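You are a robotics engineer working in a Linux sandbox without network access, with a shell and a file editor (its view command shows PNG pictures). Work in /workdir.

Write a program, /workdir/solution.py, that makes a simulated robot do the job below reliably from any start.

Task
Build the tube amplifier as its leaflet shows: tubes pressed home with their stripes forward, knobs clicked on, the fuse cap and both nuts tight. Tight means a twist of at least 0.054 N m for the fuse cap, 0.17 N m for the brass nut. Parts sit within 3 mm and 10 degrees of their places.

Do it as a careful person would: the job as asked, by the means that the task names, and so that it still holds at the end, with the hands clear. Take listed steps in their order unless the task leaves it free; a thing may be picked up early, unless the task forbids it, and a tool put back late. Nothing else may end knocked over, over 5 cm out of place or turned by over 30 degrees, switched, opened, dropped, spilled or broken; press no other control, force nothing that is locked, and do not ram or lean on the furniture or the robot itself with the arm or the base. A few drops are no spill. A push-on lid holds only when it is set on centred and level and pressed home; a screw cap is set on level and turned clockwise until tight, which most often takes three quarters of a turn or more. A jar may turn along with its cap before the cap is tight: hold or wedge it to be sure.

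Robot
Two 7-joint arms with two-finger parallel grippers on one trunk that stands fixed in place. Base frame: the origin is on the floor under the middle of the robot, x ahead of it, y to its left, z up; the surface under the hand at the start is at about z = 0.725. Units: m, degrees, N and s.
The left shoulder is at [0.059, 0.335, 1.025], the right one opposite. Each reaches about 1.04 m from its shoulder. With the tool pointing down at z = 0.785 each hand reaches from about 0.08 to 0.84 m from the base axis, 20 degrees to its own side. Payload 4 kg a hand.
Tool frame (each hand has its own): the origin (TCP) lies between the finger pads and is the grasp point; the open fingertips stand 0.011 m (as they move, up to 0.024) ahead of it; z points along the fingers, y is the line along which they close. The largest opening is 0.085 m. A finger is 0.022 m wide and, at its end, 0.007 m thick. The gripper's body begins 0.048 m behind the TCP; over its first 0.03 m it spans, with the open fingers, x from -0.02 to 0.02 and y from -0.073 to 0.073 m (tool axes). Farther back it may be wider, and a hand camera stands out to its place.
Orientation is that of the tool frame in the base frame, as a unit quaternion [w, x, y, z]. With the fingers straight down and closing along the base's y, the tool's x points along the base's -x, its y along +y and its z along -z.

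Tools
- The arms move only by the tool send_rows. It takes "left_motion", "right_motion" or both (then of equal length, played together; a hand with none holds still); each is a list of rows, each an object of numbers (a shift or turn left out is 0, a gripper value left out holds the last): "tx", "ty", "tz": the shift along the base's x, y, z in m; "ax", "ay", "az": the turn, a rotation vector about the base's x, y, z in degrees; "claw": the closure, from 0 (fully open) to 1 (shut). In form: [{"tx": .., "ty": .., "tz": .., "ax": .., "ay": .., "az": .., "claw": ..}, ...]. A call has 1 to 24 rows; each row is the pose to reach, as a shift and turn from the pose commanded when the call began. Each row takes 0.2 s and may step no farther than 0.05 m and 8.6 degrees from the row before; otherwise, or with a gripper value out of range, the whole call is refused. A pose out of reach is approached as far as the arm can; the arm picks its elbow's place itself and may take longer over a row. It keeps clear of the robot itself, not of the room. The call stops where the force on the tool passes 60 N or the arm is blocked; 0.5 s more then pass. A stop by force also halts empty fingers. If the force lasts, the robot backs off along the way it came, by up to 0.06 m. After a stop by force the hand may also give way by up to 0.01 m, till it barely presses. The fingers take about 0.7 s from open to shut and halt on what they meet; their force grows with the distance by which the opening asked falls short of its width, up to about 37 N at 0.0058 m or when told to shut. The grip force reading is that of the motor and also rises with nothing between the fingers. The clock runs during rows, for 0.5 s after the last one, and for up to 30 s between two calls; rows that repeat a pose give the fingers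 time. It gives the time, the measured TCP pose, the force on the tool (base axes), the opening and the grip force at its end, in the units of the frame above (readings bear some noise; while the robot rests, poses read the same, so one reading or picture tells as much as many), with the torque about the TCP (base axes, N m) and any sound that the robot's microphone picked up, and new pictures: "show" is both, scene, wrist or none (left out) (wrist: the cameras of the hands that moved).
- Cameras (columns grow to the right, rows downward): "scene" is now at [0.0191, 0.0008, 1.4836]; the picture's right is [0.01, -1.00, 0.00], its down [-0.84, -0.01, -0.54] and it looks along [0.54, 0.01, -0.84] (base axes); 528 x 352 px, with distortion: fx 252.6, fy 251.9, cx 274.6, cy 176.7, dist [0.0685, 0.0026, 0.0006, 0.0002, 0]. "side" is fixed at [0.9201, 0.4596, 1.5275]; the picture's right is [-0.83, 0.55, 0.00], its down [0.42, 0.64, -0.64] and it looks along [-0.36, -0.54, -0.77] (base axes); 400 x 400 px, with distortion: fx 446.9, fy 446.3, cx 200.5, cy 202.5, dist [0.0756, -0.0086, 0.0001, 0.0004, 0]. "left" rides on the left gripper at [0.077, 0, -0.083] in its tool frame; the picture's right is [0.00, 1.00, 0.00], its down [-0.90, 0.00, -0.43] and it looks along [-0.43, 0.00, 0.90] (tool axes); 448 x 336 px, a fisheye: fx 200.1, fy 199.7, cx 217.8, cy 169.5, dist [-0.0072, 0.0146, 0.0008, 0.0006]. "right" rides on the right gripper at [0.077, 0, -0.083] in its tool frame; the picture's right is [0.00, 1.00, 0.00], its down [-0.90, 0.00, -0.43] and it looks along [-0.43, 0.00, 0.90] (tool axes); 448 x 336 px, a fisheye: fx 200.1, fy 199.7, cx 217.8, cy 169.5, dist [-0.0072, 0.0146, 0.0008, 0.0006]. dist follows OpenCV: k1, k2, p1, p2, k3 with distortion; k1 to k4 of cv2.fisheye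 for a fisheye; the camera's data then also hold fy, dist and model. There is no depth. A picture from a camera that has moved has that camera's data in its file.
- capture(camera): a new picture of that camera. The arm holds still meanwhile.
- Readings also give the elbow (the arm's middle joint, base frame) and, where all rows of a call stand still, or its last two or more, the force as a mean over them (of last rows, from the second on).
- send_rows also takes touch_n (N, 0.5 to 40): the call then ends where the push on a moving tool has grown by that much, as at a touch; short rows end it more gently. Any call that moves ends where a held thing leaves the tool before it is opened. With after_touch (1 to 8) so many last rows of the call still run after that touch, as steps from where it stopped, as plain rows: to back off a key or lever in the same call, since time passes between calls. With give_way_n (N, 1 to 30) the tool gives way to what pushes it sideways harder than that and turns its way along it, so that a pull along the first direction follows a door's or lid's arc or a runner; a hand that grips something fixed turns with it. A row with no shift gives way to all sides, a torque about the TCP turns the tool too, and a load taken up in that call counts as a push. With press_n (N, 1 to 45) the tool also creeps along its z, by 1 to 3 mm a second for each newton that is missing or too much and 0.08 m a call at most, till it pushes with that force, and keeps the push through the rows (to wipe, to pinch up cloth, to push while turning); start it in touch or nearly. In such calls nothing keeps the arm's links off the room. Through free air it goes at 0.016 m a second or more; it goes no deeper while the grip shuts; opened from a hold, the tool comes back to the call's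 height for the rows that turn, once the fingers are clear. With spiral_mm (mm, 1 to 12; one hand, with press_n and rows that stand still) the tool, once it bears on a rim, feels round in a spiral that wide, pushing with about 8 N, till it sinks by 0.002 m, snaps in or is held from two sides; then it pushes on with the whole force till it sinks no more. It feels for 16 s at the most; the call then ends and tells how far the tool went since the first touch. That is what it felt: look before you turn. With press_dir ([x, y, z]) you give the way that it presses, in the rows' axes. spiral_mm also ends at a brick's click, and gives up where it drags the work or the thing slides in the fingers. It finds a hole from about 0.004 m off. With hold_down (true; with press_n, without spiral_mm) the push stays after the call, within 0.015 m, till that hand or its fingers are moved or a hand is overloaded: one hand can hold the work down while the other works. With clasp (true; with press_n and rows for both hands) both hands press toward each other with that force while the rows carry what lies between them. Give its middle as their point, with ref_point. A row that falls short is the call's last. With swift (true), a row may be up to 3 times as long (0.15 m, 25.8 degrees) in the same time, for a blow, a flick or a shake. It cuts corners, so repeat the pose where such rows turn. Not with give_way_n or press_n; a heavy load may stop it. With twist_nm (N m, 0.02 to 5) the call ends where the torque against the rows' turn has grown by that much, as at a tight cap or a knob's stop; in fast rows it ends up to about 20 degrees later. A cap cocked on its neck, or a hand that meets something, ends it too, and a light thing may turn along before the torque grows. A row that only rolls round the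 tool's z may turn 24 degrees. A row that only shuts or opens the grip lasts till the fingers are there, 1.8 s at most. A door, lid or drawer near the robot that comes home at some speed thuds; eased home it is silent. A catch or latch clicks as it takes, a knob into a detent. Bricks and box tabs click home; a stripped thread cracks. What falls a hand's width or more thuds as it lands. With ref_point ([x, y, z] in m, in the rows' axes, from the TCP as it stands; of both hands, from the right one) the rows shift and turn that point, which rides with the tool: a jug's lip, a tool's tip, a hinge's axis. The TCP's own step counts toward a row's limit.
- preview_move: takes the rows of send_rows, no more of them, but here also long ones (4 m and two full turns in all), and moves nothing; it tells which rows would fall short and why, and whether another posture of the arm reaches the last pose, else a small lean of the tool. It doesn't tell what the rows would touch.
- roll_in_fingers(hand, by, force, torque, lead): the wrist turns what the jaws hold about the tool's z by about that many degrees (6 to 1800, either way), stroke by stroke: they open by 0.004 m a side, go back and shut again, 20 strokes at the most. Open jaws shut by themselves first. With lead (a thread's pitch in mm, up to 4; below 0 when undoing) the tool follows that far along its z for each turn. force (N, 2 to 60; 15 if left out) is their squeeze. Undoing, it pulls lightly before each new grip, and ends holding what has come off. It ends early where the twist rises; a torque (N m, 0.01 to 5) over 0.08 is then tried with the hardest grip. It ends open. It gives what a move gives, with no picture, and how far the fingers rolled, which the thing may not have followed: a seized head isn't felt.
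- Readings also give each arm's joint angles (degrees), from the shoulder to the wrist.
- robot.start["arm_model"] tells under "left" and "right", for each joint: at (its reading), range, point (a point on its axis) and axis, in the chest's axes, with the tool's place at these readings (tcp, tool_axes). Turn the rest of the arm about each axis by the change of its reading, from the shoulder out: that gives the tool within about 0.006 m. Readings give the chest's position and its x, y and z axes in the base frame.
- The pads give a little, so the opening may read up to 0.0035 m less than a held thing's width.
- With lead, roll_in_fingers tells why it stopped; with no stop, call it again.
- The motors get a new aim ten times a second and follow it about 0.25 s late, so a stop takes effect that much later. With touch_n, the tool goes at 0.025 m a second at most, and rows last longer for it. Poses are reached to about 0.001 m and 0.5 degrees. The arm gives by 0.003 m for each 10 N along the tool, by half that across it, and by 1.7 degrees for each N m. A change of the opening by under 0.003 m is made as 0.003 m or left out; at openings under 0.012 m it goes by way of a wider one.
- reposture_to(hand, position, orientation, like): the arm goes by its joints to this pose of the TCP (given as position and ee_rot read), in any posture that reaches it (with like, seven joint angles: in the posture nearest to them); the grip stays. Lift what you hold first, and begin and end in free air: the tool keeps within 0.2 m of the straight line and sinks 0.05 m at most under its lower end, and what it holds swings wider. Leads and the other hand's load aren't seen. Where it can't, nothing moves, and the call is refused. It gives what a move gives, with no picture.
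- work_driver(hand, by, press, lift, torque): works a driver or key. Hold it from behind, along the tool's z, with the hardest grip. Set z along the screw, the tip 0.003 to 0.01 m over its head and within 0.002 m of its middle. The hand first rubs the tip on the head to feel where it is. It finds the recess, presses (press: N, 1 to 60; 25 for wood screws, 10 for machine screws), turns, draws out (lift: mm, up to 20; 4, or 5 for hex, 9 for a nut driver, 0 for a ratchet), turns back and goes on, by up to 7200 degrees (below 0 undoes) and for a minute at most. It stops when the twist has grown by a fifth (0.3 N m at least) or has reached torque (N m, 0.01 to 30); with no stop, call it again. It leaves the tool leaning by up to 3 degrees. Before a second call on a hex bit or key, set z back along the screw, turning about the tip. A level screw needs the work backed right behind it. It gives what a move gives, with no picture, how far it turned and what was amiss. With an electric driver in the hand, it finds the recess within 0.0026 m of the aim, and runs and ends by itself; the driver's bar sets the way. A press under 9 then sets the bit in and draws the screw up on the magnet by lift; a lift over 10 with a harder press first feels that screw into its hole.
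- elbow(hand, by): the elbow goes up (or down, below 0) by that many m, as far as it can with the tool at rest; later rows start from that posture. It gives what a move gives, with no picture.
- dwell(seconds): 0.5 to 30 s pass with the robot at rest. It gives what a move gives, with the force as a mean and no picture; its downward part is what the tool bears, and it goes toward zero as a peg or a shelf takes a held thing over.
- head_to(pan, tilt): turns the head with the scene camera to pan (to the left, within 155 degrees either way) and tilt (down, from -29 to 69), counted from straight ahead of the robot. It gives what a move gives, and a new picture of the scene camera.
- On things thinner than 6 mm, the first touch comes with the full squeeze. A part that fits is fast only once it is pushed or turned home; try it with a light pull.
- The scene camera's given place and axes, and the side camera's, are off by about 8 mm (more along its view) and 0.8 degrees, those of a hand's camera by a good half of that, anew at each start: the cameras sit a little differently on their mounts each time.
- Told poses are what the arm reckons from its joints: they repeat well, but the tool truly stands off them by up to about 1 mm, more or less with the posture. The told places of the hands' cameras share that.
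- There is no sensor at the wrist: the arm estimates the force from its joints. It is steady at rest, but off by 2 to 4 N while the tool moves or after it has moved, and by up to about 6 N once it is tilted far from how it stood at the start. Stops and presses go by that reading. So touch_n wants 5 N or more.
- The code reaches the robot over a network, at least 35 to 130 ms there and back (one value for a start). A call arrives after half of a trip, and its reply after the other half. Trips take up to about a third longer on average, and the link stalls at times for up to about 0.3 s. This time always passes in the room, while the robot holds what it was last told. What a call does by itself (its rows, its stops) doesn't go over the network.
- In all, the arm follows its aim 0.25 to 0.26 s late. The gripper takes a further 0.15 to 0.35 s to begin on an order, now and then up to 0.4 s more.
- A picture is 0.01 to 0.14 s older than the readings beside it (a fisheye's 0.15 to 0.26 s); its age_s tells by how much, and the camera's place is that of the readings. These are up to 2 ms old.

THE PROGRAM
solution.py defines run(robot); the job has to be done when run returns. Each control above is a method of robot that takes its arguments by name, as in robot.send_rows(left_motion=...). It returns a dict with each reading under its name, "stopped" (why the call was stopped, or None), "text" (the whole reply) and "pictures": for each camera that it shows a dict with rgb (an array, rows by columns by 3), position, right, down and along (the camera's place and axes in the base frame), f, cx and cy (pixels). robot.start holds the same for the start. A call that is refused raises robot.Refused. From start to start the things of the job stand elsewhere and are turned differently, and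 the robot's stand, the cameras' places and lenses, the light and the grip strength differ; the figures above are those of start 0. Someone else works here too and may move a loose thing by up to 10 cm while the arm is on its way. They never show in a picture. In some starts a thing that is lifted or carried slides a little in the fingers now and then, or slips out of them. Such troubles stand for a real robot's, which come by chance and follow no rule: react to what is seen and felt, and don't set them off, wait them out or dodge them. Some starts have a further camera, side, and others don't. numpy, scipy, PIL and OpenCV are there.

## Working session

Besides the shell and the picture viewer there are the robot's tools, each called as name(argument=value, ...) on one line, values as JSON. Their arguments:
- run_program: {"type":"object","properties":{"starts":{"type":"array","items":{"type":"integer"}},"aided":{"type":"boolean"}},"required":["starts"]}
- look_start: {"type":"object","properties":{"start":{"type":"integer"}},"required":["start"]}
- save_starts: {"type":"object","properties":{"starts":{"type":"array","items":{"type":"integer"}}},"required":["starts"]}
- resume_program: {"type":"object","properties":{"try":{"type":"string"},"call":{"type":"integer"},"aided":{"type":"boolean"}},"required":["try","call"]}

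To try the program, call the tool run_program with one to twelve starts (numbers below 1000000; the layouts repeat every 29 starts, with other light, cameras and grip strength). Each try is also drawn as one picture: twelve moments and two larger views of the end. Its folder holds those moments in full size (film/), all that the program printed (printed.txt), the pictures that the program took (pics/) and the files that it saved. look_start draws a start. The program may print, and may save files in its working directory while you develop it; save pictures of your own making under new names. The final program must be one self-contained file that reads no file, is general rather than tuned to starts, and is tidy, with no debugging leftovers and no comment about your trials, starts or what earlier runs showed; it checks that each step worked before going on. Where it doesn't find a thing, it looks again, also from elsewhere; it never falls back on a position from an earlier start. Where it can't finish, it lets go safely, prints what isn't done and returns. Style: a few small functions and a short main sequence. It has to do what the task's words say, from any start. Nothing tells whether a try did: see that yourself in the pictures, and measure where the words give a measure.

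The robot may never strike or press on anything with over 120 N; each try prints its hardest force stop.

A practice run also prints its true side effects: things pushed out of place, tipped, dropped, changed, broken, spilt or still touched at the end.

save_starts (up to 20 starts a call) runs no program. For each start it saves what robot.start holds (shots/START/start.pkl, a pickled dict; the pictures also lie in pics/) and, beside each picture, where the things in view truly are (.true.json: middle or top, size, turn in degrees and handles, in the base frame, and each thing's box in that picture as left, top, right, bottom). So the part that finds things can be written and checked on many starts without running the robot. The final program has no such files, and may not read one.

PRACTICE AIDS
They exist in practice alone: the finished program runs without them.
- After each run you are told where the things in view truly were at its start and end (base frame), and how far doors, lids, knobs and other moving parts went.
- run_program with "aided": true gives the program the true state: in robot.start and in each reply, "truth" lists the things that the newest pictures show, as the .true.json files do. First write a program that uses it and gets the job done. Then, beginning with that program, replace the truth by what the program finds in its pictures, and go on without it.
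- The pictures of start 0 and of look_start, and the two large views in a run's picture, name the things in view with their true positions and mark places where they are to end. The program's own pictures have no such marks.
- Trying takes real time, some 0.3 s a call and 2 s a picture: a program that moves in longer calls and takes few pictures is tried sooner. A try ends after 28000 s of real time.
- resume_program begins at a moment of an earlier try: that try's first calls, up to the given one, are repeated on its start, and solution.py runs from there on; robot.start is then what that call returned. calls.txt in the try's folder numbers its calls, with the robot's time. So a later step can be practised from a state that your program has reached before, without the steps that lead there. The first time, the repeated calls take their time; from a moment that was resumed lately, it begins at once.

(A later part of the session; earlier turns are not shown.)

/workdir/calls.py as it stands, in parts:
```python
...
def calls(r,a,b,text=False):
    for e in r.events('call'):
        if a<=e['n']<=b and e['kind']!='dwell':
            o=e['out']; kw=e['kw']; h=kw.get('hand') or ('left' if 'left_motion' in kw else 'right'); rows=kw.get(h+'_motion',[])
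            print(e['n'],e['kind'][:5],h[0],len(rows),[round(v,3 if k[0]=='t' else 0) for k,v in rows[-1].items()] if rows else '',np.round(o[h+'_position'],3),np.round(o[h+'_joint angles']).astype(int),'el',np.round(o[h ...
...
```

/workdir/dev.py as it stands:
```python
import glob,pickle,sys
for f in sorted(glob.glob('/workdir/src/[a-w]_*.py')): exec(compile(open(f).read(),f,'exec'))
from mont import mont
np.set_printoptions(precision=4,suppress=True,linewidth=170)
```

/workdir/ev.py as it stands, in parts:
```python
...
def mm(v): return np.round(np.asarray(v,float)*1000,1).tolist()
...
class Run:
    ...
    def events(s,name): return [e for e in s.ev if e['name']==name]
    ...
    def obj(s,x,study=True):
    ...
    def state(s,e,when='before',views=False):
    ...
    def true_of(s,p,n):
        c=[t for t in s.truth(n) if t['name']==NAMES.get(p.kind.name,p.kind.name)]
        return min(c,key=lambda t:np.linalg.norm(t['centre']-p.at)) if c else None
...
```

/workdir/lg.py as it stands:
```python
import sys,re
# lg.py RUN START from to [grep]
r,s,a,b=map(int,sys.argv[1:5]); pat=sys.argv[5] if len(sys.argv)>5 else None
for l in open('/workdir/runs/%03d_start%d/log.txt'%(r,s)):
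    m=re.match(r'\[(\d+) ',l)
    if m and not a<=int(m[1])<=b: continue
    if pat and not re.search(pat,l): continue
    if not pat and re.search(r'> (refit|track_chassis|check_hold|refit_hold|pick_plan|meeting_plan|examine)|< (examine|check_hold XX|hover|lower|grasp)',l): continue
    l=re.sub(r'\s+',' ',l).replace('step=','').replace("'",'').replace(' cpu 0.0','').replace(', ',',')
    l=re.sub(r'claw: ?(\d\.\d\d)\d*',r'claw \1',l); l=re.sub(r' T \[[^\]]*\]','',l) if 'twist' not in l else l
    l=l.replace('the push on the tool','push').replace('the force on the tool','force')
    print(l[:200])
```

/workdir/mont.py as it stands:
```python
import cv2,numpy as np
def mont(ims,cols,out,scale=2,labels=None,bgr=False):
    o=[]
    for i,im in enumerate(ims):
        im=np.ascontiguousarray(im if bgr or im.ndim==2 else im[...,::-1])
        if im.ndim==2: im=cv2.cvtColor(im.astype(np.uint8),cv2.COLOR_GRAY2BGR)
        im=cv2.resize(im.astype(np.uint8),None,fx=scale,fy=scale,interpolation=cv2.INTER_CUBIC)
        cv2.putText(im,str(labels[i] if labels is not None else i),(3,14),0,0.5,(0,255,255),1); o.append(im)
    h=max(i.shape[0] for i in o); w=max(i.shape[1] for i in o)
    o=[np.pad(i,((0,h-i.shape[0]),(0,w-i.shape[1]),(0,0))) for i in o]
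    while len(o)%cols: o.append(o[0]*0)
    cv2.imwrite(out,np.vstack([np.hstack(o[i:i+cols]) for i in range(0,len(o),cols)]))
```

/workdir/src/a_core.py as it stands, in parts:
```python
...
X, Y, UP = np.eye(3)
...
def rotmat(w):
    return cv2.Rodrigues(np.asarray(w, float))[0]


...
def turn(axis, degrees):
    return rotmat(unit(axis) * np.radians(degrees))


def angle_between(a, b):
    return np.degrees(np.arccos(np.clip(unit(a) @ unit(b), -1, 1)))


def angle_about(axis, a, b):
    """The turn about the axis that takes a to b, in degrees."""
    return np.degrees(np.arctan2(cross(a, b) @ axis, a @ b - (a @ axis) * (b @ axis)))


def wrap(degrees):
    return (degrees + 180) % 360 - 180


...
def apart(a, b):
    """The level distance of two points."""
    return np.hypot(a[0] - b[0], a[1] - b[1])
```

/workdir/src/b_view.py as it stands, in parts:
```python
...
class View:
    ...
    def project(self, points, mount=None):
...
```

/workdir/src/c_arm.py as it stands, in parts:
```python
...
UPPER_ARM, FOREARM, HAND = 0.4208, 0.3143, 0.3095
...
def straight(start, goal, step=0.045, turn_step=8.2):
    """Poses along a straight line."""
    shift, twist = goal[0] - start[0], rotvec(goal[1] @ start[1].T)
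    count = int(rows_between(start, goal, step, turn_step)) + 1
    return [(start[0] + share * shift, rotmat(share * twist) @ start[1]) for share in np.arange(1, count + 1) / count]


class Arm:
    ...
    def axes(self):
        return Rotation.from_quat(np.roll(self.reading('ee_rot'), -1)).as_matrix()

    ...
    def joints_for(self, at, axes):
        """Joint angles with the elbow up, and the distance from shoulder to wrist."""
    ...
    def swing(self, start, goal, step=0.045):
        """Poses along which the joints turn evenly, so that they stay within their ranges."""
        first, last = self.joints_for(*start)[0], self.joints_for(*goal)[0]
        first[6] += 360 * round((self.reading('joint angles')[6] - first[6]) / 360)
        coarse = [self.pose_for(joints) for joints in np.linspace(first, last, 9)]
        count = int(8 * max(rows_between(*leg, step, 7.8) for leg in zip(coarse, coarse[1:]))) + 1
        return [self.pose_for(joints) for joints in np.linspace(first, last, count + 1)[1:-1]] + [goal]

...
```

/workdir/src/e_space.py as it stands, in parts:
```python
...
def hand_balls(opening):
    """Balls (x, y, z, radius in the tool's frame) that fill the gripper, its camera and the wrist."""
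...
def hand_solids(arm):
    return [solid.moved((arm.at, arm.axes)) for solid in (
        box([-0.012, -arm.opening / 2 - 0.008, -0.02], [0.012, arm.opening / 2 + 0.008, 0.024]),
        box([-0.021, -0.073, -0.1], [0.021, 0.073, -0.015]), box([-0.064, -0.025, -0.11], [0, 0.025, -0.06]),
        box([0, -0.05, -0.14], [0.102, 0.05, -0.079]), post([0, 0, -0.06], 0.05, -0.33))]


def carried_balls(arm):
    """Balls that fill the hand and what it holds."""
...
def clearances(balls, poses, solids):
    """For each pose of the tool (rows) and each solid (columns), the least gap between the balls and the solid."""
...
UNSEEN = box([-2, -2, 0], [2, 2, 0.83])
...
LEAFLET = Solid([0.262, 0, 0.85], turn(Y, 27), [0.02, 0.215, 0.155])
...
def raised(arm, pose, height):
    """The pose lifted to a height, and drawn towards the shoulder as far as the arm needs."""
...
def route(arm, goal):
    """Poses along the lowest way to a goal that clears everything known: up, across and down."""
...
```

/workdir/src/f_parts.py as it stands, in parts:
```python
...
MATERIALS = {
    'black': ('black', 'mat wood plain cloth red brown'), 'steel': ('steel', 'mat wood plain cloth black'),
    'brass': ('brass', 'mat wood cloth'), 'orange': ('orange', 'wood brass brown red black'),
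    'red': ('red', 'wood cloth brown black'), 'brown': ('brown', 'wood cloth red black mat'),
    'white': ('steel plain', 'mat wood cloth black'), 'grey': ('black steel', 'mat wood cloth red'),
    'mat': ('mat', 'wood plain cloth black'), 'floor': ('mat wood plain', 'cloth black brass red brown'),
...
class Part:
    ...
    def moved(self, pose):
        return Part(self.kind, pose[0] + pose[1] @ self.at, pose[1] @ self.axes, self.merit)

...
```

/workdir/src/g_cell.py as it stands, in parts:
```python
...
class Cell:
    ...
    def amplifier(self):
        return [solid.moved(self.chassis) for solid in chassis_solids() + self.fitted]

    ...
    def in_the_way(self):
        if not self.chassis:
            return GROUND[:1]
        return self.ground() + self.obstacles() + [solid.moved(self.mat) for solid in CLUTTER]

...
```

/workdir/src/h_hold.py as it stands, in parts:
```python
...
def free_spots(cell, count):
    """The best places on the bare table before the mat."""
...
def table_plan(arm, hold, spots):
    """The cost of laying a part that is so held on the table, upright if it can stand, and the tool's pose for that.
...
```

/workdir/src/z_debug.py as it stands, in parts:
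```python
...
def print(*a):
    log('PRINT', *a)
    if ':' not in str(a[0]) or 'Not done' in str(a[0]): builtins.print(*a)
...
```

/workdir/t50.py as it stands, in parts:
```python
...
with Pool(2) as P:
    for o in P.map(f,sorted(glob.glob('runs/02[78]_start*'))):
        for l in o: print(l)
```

```bash
cd /workdir && cat > t52.py <<'E'
exec(open('ev.py').read())
r=Run(31,241)
for e in r.events('call'):
    if 1135<=e['n']<=1147:
        o=e['out']; kw=e['kw']; print(e['n'],e['kind'],{k:(len(v) if k.endswith('motion') else v) for k,v in kw.items()},o['left_position'],o['left_joint angles'],o['left_elbow'],o['left_contact_force'],o['stopped'],o.get('heard'))
e=[e for e in r.events('put_down') if e['n0']>=1140][0]
c=r.state(e); arm=c.arms[0]
print(arm.aim[0],arm.aim[1][:,2],arm.hold.lean)
pose=table_plan(arm,arm.hold,free_spots(c,2))[1]; print(pose)
goal=(pose[0]+UP*0.022,pose[1])
P=route(arm,goal)
balls=carried_balls(arm); solids=c.in_the_way()
for p in P: print(mm(p[0]),p[1][:,2].round(2),arm.joints_for(*p)[0].round(),mm(clearances(balls,[p],solids).min()))
E
python t52.py
```

```text
1135 send_rows {'right_motion': 13} [0.4202, 0.3598, 0.939] [19.2, 15.2, 29.7, 112.1, -9.0, 54.7, 45.0] [0.1689, 0.2991, 1.4298] [2.3, -0.3, -0.3] None None
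1136 send_rows {'left_motion': 19} [0.4413, -0.2719, 0.7818] [35.0, 61.8, -17.4, 72.2, -37.1, 33.8, 92.5] [0.367, 0.123, 1.225] [2.1, 0.9, -1.1] None None
1137 dwell {'seconds': 0.5} [0.4414, -0.2716, 0.7818] [35.0, 61.8, -17.3, 72.2, -37.1, 33.8, 92.4] [0.3661, 0.123, 1.225] [2.1, 0.8, -1.0] None None
1139 send_rows {'left_motion': 8, 'touch_n': 6} [0.4348, -0.2966, 0.751] [38.1, 66.0, -16.1, 68.4, -38.6, 32.7, 92.7] [0.3651, 0.0981, 1.198] [1.0, 0.2, -0.5] None None
1140 send_rows {'left_motion': 1} [0.435, -0.2969, 0.7507] [38.1, 66.1, -16.1, 68.3, -38.6, 32.7, 92.7] [0.3661, 0.098, 1.1969] [1.6, -1.0, -1.2] None None
1141 send_rows {'left_motion': 4} [0.4352, -0.2967, 0.781] [38.5, 63.0, -15.2, 68.6, -37.8, 35.0, 90.1] [0.356, 0.102, 1.2182] [1.9, 0.9, -2.3] None None
1142 send_rows {'left_motion': 21} [0.4808, 0.1502, 0.8684] [6.8, 42.1, 15.0, 99.8, -53.4, 71.0, 6.2] [0.3419, 0.3018, 1.336] [4.3, -2.6, -1.8] None None
1143 send_rows {'left_motion': 9} [0.4179, 0.2312, 0.8322] [-5.3, 49.1, 22.3, 112.2, -59.5, 78.3, -8.0] [0.3769, 0.3649, 1.2991] [-0.5, 2.1, 4.2] stopped in row 9 (left hand): the force on the tool passed its limit at 75 N (the readings are from after the stop); the commanded pose is now the measured one None
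1144 dwell {'seconds': 0.5} [0.4178, 0.2312, 0.8321] [-5.2, 48.9, 22.3, 112.3, -59.5, 78.2, -8.1] [0.3769, 0.3649, 1.2991] [0.5, 2.0, 2.8] None None
1145 send_rows {'left_motion': 5} [0.4185, 0.2312, 0.8713] [-4.6, 43.7, 23.2, 112.0, -56.9, 80.8, -12.8] [0.3511, 0.359, 1.3271] [3.0, 1.9, -2.6] None None
1146 send_rows {'left_motion': 5} [0.4208, 0.2302, 0.8316] [-5.6, 49.8, 22.5, 112.1, -60.5, 79.1, -6.7] [0.3811, 0.3669, 1.2951] [2.1, -0.1, 0.7] stopped in row 5 (left hand): the force on the tool passed its limit at 76 N (the readings are from after the stop); the commanded pose is now the measured one None
1147 dwell {'seconds': 0.5} [0.4207, 0.2304, 0.8314] [-5.6, 49.9, 22.5, 112.1, -60.5, 79.2, -6.6] [0.381, 0.3682, 1.2938] [2.0, -0.2, 1.0] None None
[ 0.4352 -0.2964  0.7818] [-0.1644 -0.6144 -0.7717] -139.99999999985997
(array([0.4179, 0.2336, 0.7527]), array([[ 0.1116,  0.9848, -0.133 ],
       [ 0.633 , -0.1736, -0.7544],
       [-0.766 ,  0.    , -0.6428]]))
[435.2, -296.4, 817.9] [-0.16 -0.61 -0.77] [ 46.  59.   0.  67. -52.  44.  94.] 5.4
[435.2, -296.4, 853.9] [-0.16 -0.61 -0.77] [ 46.  56.   0.  66. -49.  46.  90.] 39.7
[435.2, -296.4, 890.0] [-0.16 -0.61 -0.77] [ 46.  53.   0.  65. -46.  49.  86.] 50.0
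[451.6, -269.1, 885.4] [-0.16 -0.61 -0.78] [ 43.  53.   0.  67. -46.  50.  81.] 50.0
[466.1, -241.5, 881.2] [-0.16 -0.6  -0.78] [ 41.  52.   0.  69. -46.  51.  76.] 50.0
[478.8, -213.7, 877.4] [-0.16 -0.59 -0.79] [ 38.  51.   0.  71. -46.  52.  71.] 50.0
[489.7, -185.9, 874.0] [-0.16 -0.59 -0.79] [ 35.  51.   0.  73. -46.  53.  67.] 50.0
[498.7, -158.1, 870.9] [-0.16 -0.58 -0.8 ] [ 33.  50.   0.  75. -46.  53.  62.] 38.4
[506.0, -130.5, 868.3] [-0.16 -0.58 -0.8 ] [ 30.  49.   0.  76. -46.  54.  57.] 25.0
[511.6, -103.1, 866.1] [-0.17 -0.58 -0.8 ] [ 27.  49.   0.  78. -46.  55.  52.] -2.5
[515.5, -76.2, 864.3] [-0.17 -0.58 -0.8 ] [ 25.  48.   0.  80. -46.  56.  47.] -14.5
[517.9, -49.9, 862.8] [-0.17 -0.58 -0.8 ] [ 22.  47.   0.  82. -46.  57.  43.] -13.4
[518.6, -24.1, 861.8] [-0.18 -0.58 -0.79] [ 19.  47.   0.  84. -46.  57.  38.] -15.9
[517.9, 1.0, 861.2] [-0.18 -0.59 -0.79] [ 17.  46.   0.  86. -46.  58.  33.] -4.0
[515.9, 25.2, 861.1] [-0.18 -0.59 -0.78] [ 14.  46.   0.  88. -46.  59.  28.] 17.7
[512.5, 48.6, 861.3] [-0.18 -0.6  -0.78] [ 11.  45.   0.  90. -46.  60.  23.] 39.0
[508.0, 71.1, 861.9] [-0.19 -0.61 -0.77] [  8.  44.   0.  92. -46.  61.  19.] 50.0
[502.3, 92.5, 862.9] [-0.19 -0.62 -0.76] [  6.  44.   0.  94. -46.  62.  14.] 50.0
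[495.6, 112.9, 864.4] [-0.19 -0.63 -0.75] [  3.  43.   0.  96. -46.  62.   9.] 50.0
[488.0, 132.1, 866.2] [-0.18 -0.64 -0.74] [  0.  42.   0.  97. -46.  63.   4.] 50.0
[479.6, 150.3, 868.4] [-0.18 -0.66 -0.73] [ -2.  42.   0.  99. -46.  64.  -1.] 50.0
[470.5, 167.2, 871.1] [-0.18 -0.67 -0.72] [ -5.  41.   0. 101. -46.  65.  -5.] 50.0
[460.8, 182.9, 874.1] [-0.17 -0.69 -0.71] [ -8.  40.   0. 103. -46.  66. -10.] 50.0
[450.6, 197.4, 877.5] [-0.17 -0.7  -0.69] [-10.  40.   0. 105. -46.  66. -15.] 50.0
[439.9, 210.7, 881.3] [-0.16 -0.72 -0.68] [-13.  39.   0. 107. -46.  67. -20.] 50.0
[429.0, 222.8, 885.5] [-0.15 -0.74 -0.66] [-16.  38.   0. 109. -46.  68. -25.] 50.0
[417.9, 233.6, 890.0] [-0.13 -0.75 -0.64] [-18.  38.   0. 111. -46.  69. -29.] 50.0
[417.9, 233.6, 851.6] [-0.13 -0.75 -0.64] [-18.  43.   0. 112. -48.  65. -25.] 42.3
[417.9, 233.6, 813.1] [-0.13 -0.75 -0.64] [-18.  48.   0. 112. -50.  61. -20.] 9.0
[417.9, 233.6, 774.7] [-0.13 -0.75 -0.64] [-18.  53.   0. 111. -52.  59. -16.] -29.5
```

```bash
cd /workdir && cat >> t52.py <<'E'
print()
def way(height, step):
    first, last = raised(arm, arm.aim, height), raised(arm, goal, height)
    return straight(arm.aim, first, step) + arm.swing(first, last, step) + straight(last, goal, step)
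balls, solids = carried_balls(arm), [UNSEEN] + arm.cell.in_the_way() + hand_solids(arm.other)
rise = np.r_[0.6, [0.2] * (len(solids) - 1)]
ends = clearances(balls, [arm.aim, goal], solids) - 0.002
for height in (0, 0.80, 0.83, 0.86, 0.89, 0.92, 0.95, 0.99, 1.03, 1.08):
    poses = way(height, 0.012)
    away = np.linalg.norm(np.array([at for at, _ in poses])[:, None] - [arm.aim[0], goal[0]], axis=2)
    C=clearances(balls, poses, solids)
    S = (C - np.minimum((ends + rise * away[..., None]).min(1), 0.02))
    i,j=np.unravel_index(S.argmin(),S.shape)
    print(height,mm(S.min()),'pose',mm(poses[i][0]),'solid',j,mm(solids[j].at),mm(solids[j].half),solids[j].loose,'gap',mm(C[i,j]),'ends',mm(ends[:,j]))
E
python t52.py | tail -11
```

```text
0 -143.3 pose [511.5, 43.6, 742.6] solid 0 [0.0, 0.0, 415.0] [2000.0, 2000.0, 415.0] False gap -123.3 ends [-80.3, -89.4]
0.8 -119.6 pose [513.3, 34.6, 766.2] solid 0 [0.0, 0.0, 415.0] [2000.0, 2000.0, 415.0] False gap -99.6 ends [-80.3, -89.4]
0.83 -88.1 pose [513.8, 34.4, 797.7] solid 0 [0.0, 0.0, 415.0] [2000.0, 2000.0, 415.0] False gap -68.1 ends [-80.3, -89.4]
0.86 -56.4 pose [514.9, 29.9, 829.3] solid 0 [0.0, 0.0, 415.0] [2000.0, 2000.0, 415.0] False gap -36.4 ends [-80.3, -89.4]
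0.89 -39.0 pose [435.2, -296.4, 890.0] solid 45 [464.3, -336.6, 1049.8] [51.0, 50.0, 30.5] False gap -19.0 ends [48.0, 48.0]
0.92 -59.8 pose [435.2, -296.4, 920.0] solid 45 [464.3, -336.6, 1049.8] [51.0, 50.0, 30.5] False gap -39.8 ends [48.0, 48.0]
0.95 -59.8 pose [435.2, -296.4, 916.4] solid 45 [464.3, -336.6, 1049.8] [51.0, 50.0, 30.5] False gap -39.8 ends [48.0, 48.0]
0.99 -59.8 pose [435.2, -296.4, 920.6] solid 45 [464.3, -336.6, 1049.8] [51.0, 50.0, 30.5] False gap -39.8 ends [48.0, 48.0]
1.03 -59.8 pose [435.2, -296.4, 923.6] solid 45 [464.3, -336.6, 1049.8] [51.0, 50.0, 30.5] False gap -39.8 ends [48.0, 48.0]
1.08 -59.8 pose [435.2, -296.4, 913.0] solid 45 [464.3, -336.6, 1049.8] [51.0, 50.0, 30.5] False gap -39.8 ends [48.0, 48.0]
```

```bash
cd /workdir && python lg.py 031 252 300 800 'read_stripe|track_chassis|keyway|insert|press_n|touch_n.*foot|PRINT|> fit' | cut -c1-250 | sed -e 's/the commanded.*//' -e 's/force changed by as much as was asked/touch/' | head -80
```

```text
[309 675s] > insert left fuse cap 
[312 680s] > track_chassis v312 
[312 680s] < track_chassis True cpu 0.4 (chassis err [0.8,-1.1,0.9] yaw -25.4/-25.0 tilt 3.0/3,[<hold fuse cap top lean 0 at [0.0,0.0,19.8]> err [0.6,0.0,-1.0] tilt 3/3 yaw -25/140.0]) 
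[314 684s] . l {touch_n: 6} (foot,[76.5,55.0,21.2]) F [0.6,1.2,2.6] w 0.0195 row 6 (left hand): touch; 
[315 694s] . l {press_n: 9,spiral_mm: 3} (foot,[74.6,56.1,18.1]) F [1.6,0.4,2.1] w 0.0195 row 4 (left hand): it sank and bears again,or is held from two sides; 
[322 704s] < insert cpu 1.2 err [1.9,0.9,-31.6] tilt 3/3 yaw -25/140.0 
[380 796s] > fit left small tube 
[431 905s] > read_stripe left 
[452 929s] < read_stripe cpu 3.8 <hold small tube top lean -1 at [-1.5,0.0,31.6]> err [-0.7,-0.2,-1.2] tilt 57/56 yaw 176/174.0 
[452 929s] > insert left left small tube 
[460 948s] > track_chassis v460 
[460 948s] < track_chassis True cpu 0.3 (chassis err [0.5,-0.7,0.9] yaw -25.4/-25.0 tilt 3.0/3,[<hold small tube top lean -1 at [-1.5,0.0,31.6]> err [-0.5,-0.8,-1.2] tilt 3/3 yaw -26/-29.0]) 
[462 951s] . l {touch_n: 6} (foot,[-22.4,-0.3,1.0]) F [-0.5,1.4,2.3] w 0.0288 row 6 (left hand): touch; 
[463 953s] . l {press_n: 18} (foot,[-22.2,-0.4,0.5]) F [-4.7,3.8,17.2] w 0.0288 
[464 955s] . l {press_n: 24} (foot,[-22.1,-0.5,-0.1]) F [-6.8,5.4,24.2] w 0.0288 snap 
[467 959s] < insert cpu 1.3 err [-1.2,-0.8,-28.1] tilt 3/3 yaw -25/-29.0 
[467 959s] > fit right small tube 
[506 1035s] > read_stripe right 
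[527 1058s] < read_stripe cpu 3.7 <hold small tube top lean -0 at [2.1,0.0,32.1]> err [-0.4,-0.5,0.9] tilt 53/53 yaw 101/102.0 
[527 1058s] > insert right right small tube 
[532 1075s] > track_chassis v532 
[532 1075s] < track_chassis True cpu 0.2 (chassis err [-0.3,-2.4,0.9] yaw -25.5/-25.0 tilt 3.0/3,[<hold small tube top lean -0 at [2.1,0.0,32.1]> err [-0.2,-1.3,-0.3] tilt 3/3 yaw -25/-25.0]) 
[534 1078s] . r {touch_n: 6} (foot,[21.6,1.2,2.6]) F [-0.9,-1.1,3.5] w 0.0288 row 6 (right hand): touch; 
[535 1080s] . r {press_n: 18} (foot,[22.1,1.4,1.9]) F [-3.8,-2.9,17.4] w 0.0288 
[536 1082s] . r {press_n: 24} (foot,[22.1,2.4,1.2]) F [-6.0,-4.0,24.1] w 0.0288 snap 
[539 1086s] < insert cpu 1.0 err [-1.3,-3.4,-28.0] tilt 3/3 yaw -25/-25.0 
[539 1086s] > fit left large tube 
[573 1156s] > read_stripe right 
[595 1182s] < read_stripe cpu 2.7 <hold large tube top lean 3 at [-2.0,0.0,26.0]> err [-0.0,-0.7,1.5] tilt 66/65 yaw 87/91.0 
[595 1182s] > insert right left large tube 
[600 1198s] > track_chassis v600 
[600 1198s] < track_chassis True cpu 0.3 (chassis err [-0.4,-2.7,0.8] yaw -25.6/-25.0 tilt 3.0/3,[<hold large tube top lean 3 at [-2.0,0.0,26.0]> err [-0.3,-2.5,1.1] tilt 3/9 yaw -25/-24.0]) 
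[602 1200s] . r {touch_n: 6} (foot,[-63.9,-0.7,14.6]) F [0.2,-0.9,1.9] w 0.0393 row 5 (right hand): touch; 
[603 1207s] . r {press_n: 9,spiral_mm: 3} (foot,[-61.8,-0.6,2.9]) F [-2.2,-2.3,3.4] w 0.0384 row 4 (right hand): it sank and bears again,or is held from two sides; 
[604 1208s] . r {press_n: 18} (foot,[-63.2,2.0,0.2]) F [-4.7,-1.5,15.8] w 0.0381 snap 
[607 1213s] < insert cpu 1.0 err [0.5,-2.7,-25.7] tilt 3/9 yaw -26/-24.0 
[607 1213s] > fit right large tube 
[644 1292s] > read_stripe right 
[669 1321s] < read_stripe cpu 3.1 <hold large tube top lean 0 at [1.2,0.0,23.6]> err [-0.2,-1.0,1.2] tilt 57/57 yaw -137/-138.0 
[695 1385s] > read_stripe right 
[719 1414s] < read_stripe cpu 3.9 <hold large tube top lean 15 at [-2.8,0.0,22.8]> err [0.1,-0.5,1.7] tilt 53/50 yaw -164/-164.0 
[719 1414s] > insert right right large tube 
[724 1428s] > track_chassis v724 
[724 1428s] < track_chassis True cpu 0.4 (chassis err [-1.0,-2.1,0.7] yaw -25.4/-25.0 tilt 3.0/3,[<hold large tube top lean 15 at [-2.8,0.0,22.8]> err [-1.2,-1.3,0.5] tilt 3/9 yaw -26/-32.0]) 
[726 1431s] . r {touch_n: 6} (foot,[63.0,0.9,14.4]) F [0.1,-1.9,3.2] w 0.0387 row 4 (right hand): touch; 
[727 1435s] . r {press_n: 9,spiral_mm: 3} (foot,[63.6,-0.9,2.5]) F [-1.7,-1.1,3.8] w 0.0381 row 4 (right hand): it sank and bears again,or is held from two sides; 
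[728 1437s] . r {press_n: 18} (foot,[64.6,0.9,0.5]) F [-2.5,-1.8,15.3] w 0.0375 snap 
[731 1441s] < insert cpu 1.3 err [-1.7,-1.1,-26.7] tilt 3/9 yaw -25/-32.0 
[731 1441s] > fit left spacer 
[751 1485s] > insert right left spacer 
[754 1490s] > track_chassis v754 
[754 1490s] < track_chassis True cpu 0.2 (chassis err [-0.3,-2.8,0.8] yaw -25.4/-25.0 tilt 3.0/3,[<hold spacer top lean -10 at [0.0,0.0,24.3]> err [0.8,-1.8,3.0] tilt 3/3 yaw -55/-69.0]) 
[756 1494s] . r {touch_n: 6} (foot,[-116.3,0.9,41.6]) F [1.3,1.9,2.1] w 0.0147 row 6 (right hand): touch; 
[757 1515s] . r {press_n: 9,spiral_mm: 3} (foot,[-116.5,-0.8,3.0]) F [-4.8,1.5,9.8] w 0.0147 
[767 1530s] < insert cpu 1.2 err [1.5,-2.3,-62.2] tilt 3/3 yaw -25/-69.0 
[767 1530s] > fit right spacer 
[785 1569s] > insert right right spacer 
[789 1577s] > track_chassis v789 
[789 1577s] < track_chassis True cpu 0.3 (chassis err [-1.1,-1.5,0.8] yaw -24.8/-25.0 tilt 3.0/3,[<hold spacer top lean 0 at [0.2,0.0,24.8]> err [-1.1,0.8,-0.0] tilt 3/3 yaw -130/36.0]) 
[791 1580s] . r {touch_n: 6} (foot,[116.4,-1.0,49.6]) F [-0.8,-2.6,3.7] w 0.0147 row 4 (right hand): touch; 
[792 1587s] . r {press_n: 9,spiral_mm: 3} (foot,[115.4,1.9,-0.4]) F [-1.1,-1.3,3.5] w 0.0147 row 4 (right hand): it sank and bears again,or is held from two sides; 
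[799 1602s] < insert cpu 1.2 err [-1.6,2.9,-66.1] tilt 3/3 yaw -25/36.0 
[799 1602s] > fit guard plate 
```

```bash
cd /workdir && cat t45.py stripestat.py | head -70; python stripestat.py 031 2>&1 | tail -50
```

```text
from ev import *
D=[]
for d in sorted(glob.glob('runs/02[678]_start*')):
    r=Run('/workdir/'+d); out=[]
    for e in r.events('insert'):
        if 'tube' in e['args'][1][1] and 'error' not in e:
            tr=[x for x in r.events('track_chassis') if e['n0']<=x['n']<=e['n']][-1]; c=r.state(tr,'after'); a=[a for a in c.arms if a.hold][0]
            p=a.hold.moved((a.at,a.axes)); t=r.true_of(p,tr['n']); hov=wrap(t['yaw']-angle_about(UP,X,p.axes[:,0]))
            seat=r.obj(e['args'][1]).part().moved(c.chassis); later=[]
            for n in sorted(r.truths):
                if n>e['n']:
                    t=r.true_of(seat,n); ch=[x for x in r.truths[n] if x['name']=='amplifier chassis']
                    if t and ch and np.linalg.norm(t['centre']-seat.at)<0.012: later.append(wrap(t['yaw']-ch[0]['yaw']))
            if later: out.append('%+.0f/%+.0f/%+.0f'%(hov,later[0],later[-1])); D.append((hov,later[0],later[-1]))
    print(d[5:].replace('start',''),*out,end=' | ')
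D=np.array(D); print('\n',len(D),D.std(0),(D[:,1]-D[:,0]).std(),(D[:,2]-D[:,1]).std())
import re,glob,sys
for f in sorted(glob.glob('runs/%s_start*/log.txt'%sys.argv[1])):
    out=[]; last=None
    for l in open(f):
        m=re.search(r'< track_chassis.*<hold (\w+) tube.*tilt (\d+)/(\d+) yaw (-?\d+)/(-?\d+)',l)
        if m: out.append('%s%s:%+d'%(l.split()[0][1:],m[1][0],(int(m[4])-int(m[5])+180)%360-180))
        if '> find_keyway' in l: out.append('KEY')
    print(f[14:-8],' '.join(out))
203 339s:+0 407s:-1 462l:-3 KEY KEY 530l:+0 584l:+0
211 355s:+0 420s:+1 451s:+1 578l:+0 644l:+0
213 416s:+0 485s:+1 539l:+0 608l:+1
227 395s:+0 463s:+5 494s:+1 561l:+0 617l:-1 650l:+1
241 434s:+1 503s:+1 537s:-2 595l:-6 627l:+2 682l:-5 714l:+0
252 460s:+3 532s:+0 600l:-1 724l:+6
```

```bash
cd /workdir && sed -n 60,90p ev.py; cat > t53.py <<'E'
exec(open('ev.py').read())
from scipy.optimize import least_squares
for st in (203,211,213,227,241,252):
    r=Run(31,st); calls={e['n']:e['out'] for e in r.events('call')}
    def tool(n,name):
        o=calls[max(k for k in calls if k<=n)]
        return np.array(o[name+'_position']),Rotation.from_quat(np.roll(o[name+'_ee_rot'],-1)).as_matrix()
    for e in r.events('read_stripe'):
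        if 'error' in e: continue
        c=r.state(e,'after'); a=r.obj(e['args'][0]); h=a.hold
        obs=[]
        for n in sorted(r.truths):
            if e['n0']<n<=e['n']:
                T=tool(n,a.name); t=r.true_of(h.moved(T),n); obs.append((T,t))
        def res(w,obs):
            out=[]
            for T,t in obs:
                R=T[1]@h.axes@rotmat(np.radians(w))
                out+=[angle_between(R[:,2],UP)-t['tilt'],wrap(angle_about(UP,X,R[:,0])-t['yaw'])*np.hypot(*R[:2,0])]
            return np.array(out)
        s=least_squares(res,np.zeros(3),args=(obs,))
        d=np.mean([T[1].T@(t['centre']-T[0])-h.at for T,t in obs],0)
        line='%d %d %s lean %.0f w %.1f: turn(tool) %s spin %.1f rms %.1f shift %s'%(st,e['n'],h.kind.name[0],h.lean,h.width*1000,(h.axes@s.x).round(1)[:2],s.x[2],np.sqrt(np.mean(s.fun**2)),mm(d))
        nxt=[x for x in r.events('track_chassis') if e['n']<x['n']<e['n']+12]
        if nxt:
            n=nxt[0]['n']; T=tool(n,a.name); t=r.true_of(h.moved(T),n)
            line+=' | hover res %s shift %s dw %.2f'%(res(s.x,[(T,t)]).round(1),mm(T[1].T@(t['centre']-T[0])-h.at-d),1000*(calls[n-1][a.name+'_width']-h.width))
        print(line)
E
python t53.py
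```

```text
        c=[t for t in s.truth(n) if t['name']==NAMES.get(p.kind.name,p.kind.name)]
        return min(c,key=lambda t:np.linalg.norm(t['centre']-p.at)) if c else None
def crop(view,parts,point=None,half=40,scale=4,cols=((0,255,0),(255,0,255),(0,255,255)),raw=False):
    point=parts[0].at if point is None else point
    c=np.round(view.project(np.asarray(point,float))).astype(int); im=np.pad(view.rgb,((400,400),(400,400),(0,0))); c=np.clip(c,-300,700)
    im=im[c[1]-half+400:c[1]+half+400,c[0]-half+400:c[0]+half+400]
    im=np.ascontiguousarray(np.clip(cv2.resize(im,None,fx=scale,fy=scale,interpolation=cv2.INTER_CUBIC),0,255).astype(np.uint8))
    for p,col in zip([] if raw else parts,cols*5):
        L=p.kind.lines; eye=(view.pose()[0]-p.at)@p.axes*1000
        a,b=(((eye-L[:,:3])*n).sum(1)>0 for n in(L[:,6:9],L[:,9:12])); ok=(a!=b)|(a&(L[:,12]>0))
        for u in (view.project(p.at+L[ok,:3].astype(float)/1000@p.axes.T)-c+half+0.5)*scale-0.5: cv2.circle(im,(int(u[0]*8),int(u[1]*8)),8,col,-1,cv2.LINE_AA,3)
    return im
203 335 s lean -4 w 28.3: turn(tool) [-0.4 -0.3] spin 0.7 rms 0.3 shift [-0.1, 0.3, 0.4] | hover res [-0.3  0.2] shift [-0.8, -0.2, -0.0] dw 0.00
203 398 s lean 1 w 29.0: turn(tool) [1.7 1.1] spin 0.9 rms 0.2 shift [-0.1, -0.6, -0.2] | hover res [0.2 0.1] shift [-0.5, -0.2, 1.1] dw 0.00
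203 458 l lean 12 w 37.4: turn(tool) [0.8 1.6] spin -0.0 rms 0.2 shift [-0.2, -0.1, 1.9] | hover res [ 1.2 -2.8] shift [-2.7, -0.8, 5.0] dw 0.00
203 525 l lean 11 w 37.4: turn(tool) [-0.3  1.1] spin -0.3 rms 0.2 shift [-0.5, -0.1, 1.7] | hover res [0.2 0. ] shift [0.4, -0.5, 0.1] dw 0.00
203 580 l lean 12 w 37.4: turn(tool) [-0.5  1. ] spin -0.4 rms 0.3 shift [-0.3, 0.2, 1.8] | hover res [ 0.5 -0.2] shift [-0.5, -0.8, -0.2] dw 0.00
211 350 s lean -0 w 28.9: turn(tool) [0.3 0.1] spin 0.3 rms 0.1 shift [-0.0, -0.0, 1.0] | hover res [-0.6  0.1] shift [0.2, 0.6, 0.5] dw 0.00
211 415 s lean -6 w 29.7: turn(tool) [-2.8  0.4] spin -0.8 rms 0.3 shift [-0.1, 0.8, 1.5] | hover res [ 0.8 -0.1] shift [0.4, -0.8, 0.0] dw -0.50
211 446 s lean -6 w 29.2: turn(tool) [-1.4 -0.4] spin -0.8 rms 0.2 shift [-0.2, 0.4, 1.6] | hover res [ 0.3 -0.3] shift [0.2, -0.2, -0.2] dw 0.00
211 526 l lean -5 w 38.9: turn(tool) [-5.2 -2.4] spin 5.7 rms 0.2 shift [0.0, 0.7, 0.2]
211 573 l lean -12 w 37.5: turn(tool) [0.8 0.1] spin -0.1 rms 0.2 shift [0.4, -0.3, -0.5] | hover res [-0.   0.4] shift [-0.1, -0.1, 0.4] dw 0.00
211 639 l lean -1 w 38.1: turn(tool) [0.1 1.2] spin -0.1 rms 0.2 shift [-0.4, 0.0, 1.3] | hover res [-0.3  0. ] shift [0.1, -0.3, 0.4] dw 0.00
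213 412 s lean -0 w 28.8: turn(tool) [-0.1 -0.5] spin -0.4 rms 0.3 shift [-0.1, 0.1, -0.5] | hover res [-0.6 -0.2] shift [1.0, 0.2, -0.1] dw 0.00
213 481 s lean -0 w 28.5: turn(tool) [ 0.4 -0.4] spin -0.8 rms 0.3 shift [-0.2, -0.2, 0.5] | hover res [ 0.6 -0.2] shift [0.1, 1.4, -0.2] dw 0.00
213 535 l lean 1 w 38.1: turn(tool) [-0.4  0.2] spin -0.0 rms 0.3 shift [-0.1, -0.1, 0.4] | hover res [ 0.2 -0.2] shift [0.8, 0.2, 0.2] dw 0.00
213 604 l lean -0 w 37.5: turn(tool) [1.1 1. ] spin -0.3 rms 0.2 shift [-0.4, 0.1, 0.5] | hover res [0.4 0.6] shift [0.1, -0.6, -0.9] dw 0.00
227 341 s lean -7 w 28.8: turn(tool) [-0.5 -0.5] spin 0.6 rms 0.7 shift [0.2, 0.1, -0.0]
227 391 s lean 9 w 28.8: turn(tool) [0.  0.5] spin 0.0 rms 0.3 shift [-0.1, -0.2, 0.4] | hover res [0.6 0.2] shift [0.0, 0.4, 0.3] dw 0.00
227 457 s lean 2 w 29.2: turn(tool) [1.1 1. ] spin -0.7 rms 0.6 shift [-0.3, -0.1, -0.1] | hover res [0.7 4.6] shift [-0.4, -0.9, 0.8] dw -0.40
227 490 s lean 4 w 28.8: turn(tool) [-0.1 -0.2] spin -0.6 rms 0.2 shift [0.0, -0.1, 0.6] | hover res [0.5 0. ] shift [0.5, -0.5, -0.1] dw 0.00
227 555 l lean -2 w 37.5: turn(tool) [-0.  -1.8] spin 0.6 rms 0.7 shift [-1.8, 0.0, -0.9] | hover res [1.7 0.1] shift [2.5, 0.8, 2.5] dw 0.00
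227 613 l lean 11 w 38.0: turn(tool) [-0.5  0.8] spin -2.1 rms 0.9 shift [-0.3, 0.1, 0.4] | hover res [-0.1 -2.9] shift [-1.0, 0.3, 0.3] dw -0.50
227 646 l lean 12 w 37.5: turn(tool) [0.  0.8] spin -0.4 rms 0.3 shift [-0.0, -0.1, -0.1] | hover res [0.1 0.6] shift [-0.4, -0.0, -0.1] dw 0.00
241 430 s lean -0 w 28.8: turn(tool) [-0.1 -1. ] spin -0.6 rms 0.3 shift [0.5, 0.0, -0.5] | hover res [0.4 0.3] shift [-0.3, -0.1, 0.4] dw 0.00
241 497 s lean -0 w 29.3: turn(tool) [-0.9  1.4] spin -1.0 rms 0.2 shift [-0.4, 0.4, 0.9] | hover res [-0.3  0.2] shift [0.2, -1.2, -0.2] dw -0.50
241 531 s lean -3 w 28.8: turn(tool) [-0.5 -1.4] spin 1.2 rms 0.2 shift [0.2, 0.1, -0.2] | hover res [ 0.2 -0.5] shift [0.2, -0.2, -0.0] dw 0.00
241 590 l lean 1 w 37.9: turn(tool) [-0.   0.5] spin 1.4 rms 0.2 shift [0.1, -0.1, -0.6] | hover res [ 0.3 -4.3] shift [-0.4, 0.7, 0.6] dw -0.20
241 620 l lean 0 w 37.7: turn(tool) [-0.2 -0.3] spin -2.3 rms 0.2 shift [0.0, 0.0, -1.2] | hover res [-0.1 -0.1] shift [-0.1, 0.1, -0.0] dw 0.00
241 675 l lean -1 w 37.9: turn(tool) [-0.1 -0.5] spin 1.3 rms 0.1 shift [0.3, 0.1, -1.1] | hover res [ 0.3 -4.1] shift [0.6, -0.3, 0.5] dw -0.20
241 710 l lean -2 w 37.7: turn(tool) [0.1 0.1] spin -0.1 rms 0.2 shift [0.1, 0.1, -1.1] | hover res [-0.4  0.2] shift [0.0, -0.3, -0.3] dw 0.00
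252 452 s lean -1 w 28.8: turn(tool) [-0.4 -0.9] spin -3.1 rms 0.2 shift [1.2, 0.1, -1.0] | hover res [0.4 0.3] shift [-0.3, 0.2, -0.2] dw 0.00
252 527 s lean -0 w 28.8: turn(tool) [0.8 0.6] spin 0.4 rms 0.3 shift [-0.5, -0.2, 0.7] | hover res [0.2 0.3] shift [1.3, -0.9, -1.0] dw 0.00
252 595 l lean 3 w 39.3: turn(tool) [6.9 2.7] spin 1.5 rms 0.3 shift [-0.0, -0.9, 1.3] | hover res [-0.3  0.4] shift [0.6, -1.6, -0.1] dw 0.00
252 669 l lean 0 w 38.1: turn(tool) [1.6 1. ] spin -4.6 rms 0.3 shift [-0.6, -0.1, 1.1]
252 719 l lean 15 w 38.7: turn(tool) [3.6 2.1] spin -6.5 rms 0.2 shift [-0.3, -0.9, 0.9] | hover res [-0.3 -0.6] shift [-0.3, -0.8, -0.6] dw 0.00
```

```bash
cd /workdir && cat mkstripes.py; echo ------; cat t51.py; cat dev.py | head; nproc; free -g | head -2
```

```text
from raw import *
from multiprocessing import Pool
def small(v,at):
    c=np.clip(np.round(v.project(at)).astype(int)-70,0,[448-140,336-140]); w=copy(v); w.evidence=None
    w.rgb,w.edges,w.clear=(np.ascontiguousarray(x[c[1]:c[1]+140,c[0]:c[0]+140]) for x in (v.rgb,v.edges,v.clear)); w.centre=v.centre-c; return w.__dict__
def f(d):
    r=Run('/workdir/'+d); out=[]
    for e in r.events('track_chassis'):
        c=r.state(e,'after'); a=[a for a in c.arms if a.hold and a.hold.kind in TUBES]
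        if not a: continue
        a=a[0]; p=a.hold.moved((a.at,a.axes)); t=r.true_of(p,e['n']); hov=wrap(t['yaw']-angle_about(UP,X,p.axes[:,0]))
        if abs(a.opening-a.hold.width)>0.00015: continue
        rf=[x for x in r.events('refit_hold') if x['n']<=e['n']][-1]; V=r.obj(rf['args'][1]); h=a.hold.spun(hov)
        out.append((d[5:].replace('start','')+':%d'%e['n'],h.kind.name,h.at,h.axes,hov,[small(v,h.at) for v in V]))
    return out
with Pool(2) as P: D=sum(P.map(f,sorted(glob.glob(sys.argv[1]))),[])
pickle.dump(D,open(sys.argv[2],'wb')); print(len(D))
------
from raw import *
from multiprocessing import Pool
def mk(d): v=View.__new__(View); v.__dict__=dict(d); return v
D=[(n,Hold(KINDS[k],at,ax,0.03,'top'),hov,[mk(v) for v in V]) for f in sys.argv[1:] for n,k,at,ax,hov,V in pickle.load(open(f,'rb'))]
Rw={}
for k,at,ax,W,true in pickle.load(open('t46.pkl','rb')):
    V=[]
    for st,n,a,b,m in W:
        if st not in Rw: Rw[st]=Raw(30,st); Rw[st].calibrate()
        v=Rw[st].view(n,opening=0.055); v.told_at,v.told_axes=a,b; V.append(v)
    D.append(('raw%d'%st,Hold(KINDS[k],at,ax,0.03,'top').spun(true),true,V))
BASE={}
for K in TUBES:
    b=copy(K); b.lines=turned_lines(drum(15.5,-K.height*500+12.4,-K.height*500+31.4)).astype(np.float32); BASE[K]=b
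def per_view(t,V,kind): return [Part(t.kind,polish(Part(kind,t.at,t.axes),[v],0.0008).at,t.axes) for v in V]
def joint(t,V,kind):
    def score(places,frames): return sum(edge_match(kind,t.at+places@v.pose()[1].T,np.repeat(t.axes[None],len(places),0),[v])[0] for v in V)
    s=evolve(score,np.zeros((1,3)),np.eye(3)[None],0.0008,0,4,1)[0][0]
    return [Part(t.kind,t.at+v.pose()[1]@s,t.axes) for v in V]
def angle(P,V):
    streaks, sights, fronts = map(np.array, zip(*[stripe_shows(p,v) for p,v in zip(P,V)]))
    streaks = ndimage.gaussian_filter1d(streaks, 1, mode='wrap')
    shine = np.median([np.roll(streak, -i) for streak, i in zip(ndimage.maximum_filter1d(streaks, 9, mode='wrap'), fronts)], 0)
    streaks = np.maximum(streaks - [np.roll(shine, i) for i in fronts], 0)
    twice = np.sort(ndimage.maximum_filter1d(streaks, 5, mode='wrap') * (sights > 0.02), 0)[-2]
    mean=(streaks * sights).sum(0) / (sights.sum(0) + 0.05); score = mean + 0.5 * twice
    i=score.argmax(); near=(i+np.arange(-6,7)); w=mean[near%180]**2
    return wrap(2*i+90),wrap(2*(near@w)/w.sum()+90)
def f(i):
    n,t,hov,V=D[i]; t=t.spun(0.0); o=[]
    for P in (per_view(t,V,t.kind),per_view(t,V,BASE[t.kind]),joint(t,V,t.kind),joint(t,V,BASE[t.kind]),[t]*7): o+=angle(P,V)
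    return o
with Pool(2) as P: E=np.array(P.map(f,range(len(D))))
print('all/base/jointall/jointbase/none x (argmax,centroid)'); F=E[:-3]
print('mean',F.mean(0).round(2)); print('sd  ',F.std(0).round(2)); print('max ',np.abs(F).max(0).round(1)); print(E[-3:].round(1))
for d,e in zip(D,F):
    if np.abs(e[:8]).max()>4.5: print(d[0],d[1].kind.name,e.round(1))
import glob,pickle,sys
for f in sorted(glob.glob('/workdir/src/[a-w]_*.py')): exec(compile(open(f).read(),f,'exec'))
from mont import mont
np.set_printoptions(precision=4,suppress=True,linewidth=170)
2
               total        used        free      shared  buff/cache   available
Mem:               3           0           3           0           0           3
```

```bash
cd /workdir && cat > mk2.py <<'E'
exec(open('ev.py').read())
from scipy.optimize import least_squares
from multiprocessing import Pool
def small(v,at):
    c=np.clip(np.round(v.project(at)).astype(int)-80,0,[448-160,336-160]); w=copy(v); cut=lambda x:np.ascontiguousarray(x[c[1]:c[1]+160,c[0]:c[0]+160])
    w.evidence=np.vstack([cut(m) for m in np.split(v.evidence,len(MATERIALS))]).astype(np.int16)
    w.rgb,w.edges,w.clear=cut(v.rgb).astype(np.uint8),cut(v.edges),cut(v.clear).astype(np.uint8); w.centre=v.centre-c; w.balls=None; return w.__dict__
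def f(d):
    r=Run('/workdir/'+d); out=[]; calls={e['n']:e['out'] for e in r.events('call')}
    def tool(n,name):
        o=calls[max(k for k in calls if k<=n)]
        return np.array(o[name+'_position']),Rotation.from_quat(np.roll(o[name+'_ee_rot'],-1)).as_matrix()
    for e in r.events('read_stripe'):
        if 'error' in e: continue
        r.state(e,'before'); h0=r.obj(e['args'][0]).hold
        c=r.state(e,'after'); a=r.obj(e['args'][0]); h=a.hold
        obs=[(T,r.true_of(h.moved(T),n)) for n in sorted(r.truths) if e['n0']<n<=e['n'] for T in [tool(n,a.name)]]
        def res(w):
            out=[]
            for T,t in obs:
                R=T[1]@h.axes@rotmat(np.radians(w))
                out+=[angle_between(R[:,2],UP)-t['tilt'],wrap(angle_about(UP,X,R[:,0])-t['yaw'])*np.hypot(*R[:2,0])]
            return np.array(out)
        s=least_squares(res,np.zeros(3)); at=np.mean([T[1].T@(t['centre']-T[0]) for T,t in obs],0)
        rf=[x for x in r.events('refit_hold') if x['n']<=e['n']][-1]; V=r.obj(rf['args'][1])
        if np.sqrt(np.mean(s.fun**2))<0.6:
            out.append(dict(name=d[5:].replace('start','')+':%d'%e['n'],kind=h.kind.name,guess=(h0.at,h0.axes),width=h.width,true=(at,h.axes@rotmat(np.radians(s.x))),old=s.x,views=[small(v,h.at) for v in V]))
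    pickle.dump(out,open('/workdir/st2/'+d[5:]+'.pkl','wb')); return len(out)
os.makedirs('st2',exist_ok=True)
with Pool(2) as P: print(sum(P.map(f,sorted(glob.glob('runs/031_start*')+glob.glob('runs/02[78]_start*'))[::-1],1)))
E
(time python mk2.py) > mk2.log 2>&1 &
sleep 1; grep -n "def strain" -A10 src/c_arm.py | head -5; df -h /workdir | tail -1
```

```text
120:    def strain(self, at, axes):
121-        """0 for an easy pose, growing towards the arm's limits, and infinite beyond them."""
122-        joints, span = self.joints_for(at, axes)
123-        wrist = at - HAND * axes[:, 2]
124-        used = np.array([(span - 0.67) / 0.058, (joints[0] - 45) / 35, (18 - joints[1]) / 13, (joints[3] - 120) / 20, (abs(joints[4]) - 100) / 40,
/dev/vda        252G  7.4G   74G  10% /
```

```bash
cd /workdir && cat > t54.py <<'E'
exec(open('ev.py').read())
for d in sorted(glob.glob('runs/031_start*')+glob.glob('runs/028_start*')):
    r=Run('/workdir/'+d); prev=r.start; c=None; out=[]
    snaps=[e for e in r.ev if 'after' in e and e['after'].get('table') is not None]
    for e in r.events('call'):
        o=e['out']; kw=e['kw']
        S=[x for x in snaps if x['n']<e['n']]
        if e['kind']=='send_rows' and S and len(kw)==1:
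            name=list(kw)[0].split('_')[0]; rows=kw[name+'_motion']
            if len(rows)>5 and 'claw' not in rows[0]:
                c=r.state(S[-1],'after'); c.reply=prev; a=c.arms[name=='right']
                P=[(a.at+[q['tx'],q['ty'],q['tz']],rotmat(np.radians([q['ax'],q['ay'],q['az']]))@a.axes) for q in rows]
                P=[(a.at,a.axes)]+P
                for what,solids in (('amp',c.amplifier()),('hand',hand_solids(a.other)),('leaf',[LEAFLET.moved(c.leaflet)])):
                    g=clearances(hand_balls(a.opening),P,solids).min(1)
                    if g.min()<0.008 and g.min()<min(g[0],g[-1])-0.001: out.append('%d %s %s %.0f(%.0f,%.0f)'%(e['n'],name[0],what,g.min()*1000,g[0]*1000,g[-1]*1000))
        if 'left_position' in o: prev=o
    print(d[5:],out)
E
python t54.py; cat mk2.log
```

```text
028_start120 ['114 r hand 7(26,50)']
028_start121 ['993 l amp 4(50,41)', '993 l hand -4(50,26)', '999 l amp -8(50,15)', '999 l hand -7(11,50)']
028_start122 ['343 l hand -2(3,37)']
028_start123 []
028_start124 ['543 l hand 4(15,50)']
028_start125 []
028_start127 []
028_start128 []
028_start129 []
028_start132 []
028_start135 []
028_start137 ['394 l hand 4(6,50)']
031_start203 []
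031_start211 []
031_start213 []
031_start227 []
031_start241 ['1136 l amp 1(50,37)', '1142 l amp -15(50,50)', '1142 l hand -18(5,50)']
031_start252 []
```

```bash
cd /workdir && cat > t55.py <<'E'
exec(open('ev.py').read())
for d in sorted(glob.glob('runs/031_start*')+glob.glob('runs/02[78]_start*')):
    r=Run('/workdir/'+d); out=[]
    for e in r.events('pick_plan'):
        if 'error' in e: continue
        name=e['result'][0][1]; at,axes=e['result'][2]; p=np.array([0.42,-0.36 if name=='left' else 0.36,0])
        if apart(at,p)<0.24: out.append('%d %s %s tcp %.0f wrist %.0f'%(e['n'],name[0],e['result'][1][1],1000*apart(at,p),1000*apart(at-HAND*axes[:,2],p)))
    if out: print(d[5:],out)
E
python t55.py; cat mk2.log; ls st2
```

```text
027_start104 ['835 r nut tcp 199 wrist 245']
027_start107 ['1175 l knob tcp 208 wrist 337']
027_start112 ['867 r nut tcp 150 wrist 363']
027_start33 ['175 l fuse cap tcp 116 wrist 195']
028_start120 ['105 r cover tcp 203 wrist 202']
028_start121 ['990 l knob tcp 70 wrist 227']
028_start124 ['214 r fuse cap tcp 224 wrist 391', '1144 r knob tcp 190 wrist 245']
028_start132 ['95 r cover tcp 176 wrist 238']
028_start135 ['596 r spacer tcp 237 wrist 421', '623 r spacer tcp 220 wrist 269']
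028_start137 ['689 l spacer tcp 160 wrist 293']
031_start241 ['1134 l knob tcp 65 wrist 262']
149

real	2m4.072s
user	3m16.476s
sys	0m9.971s
027_start101.pkl
027_start102.pkl
027_start104.pkl
027_start107.pkl
027_start110.pkl
027_start112.pkl
027_start116.pkl
027_start119.pkl
027_start33.pkl
027_start47.pkl
027_start56.pkl
027_start57.pkl
028_start120.pkl
028_start121.pkl
028_start122.pkl
028_start123.pkl
028_start124.pkl
028_start125.pkl
028_start127.pkl
028_start128.pkl
028_start129.pkl
028_start132.pkl
028_start135.pkl
028_start137.pkl
031_start203.pkl
031_start211.pkl
031_start213.pkl
031_start227.pkl
031_start241.pkl
031_start252.pkl
```

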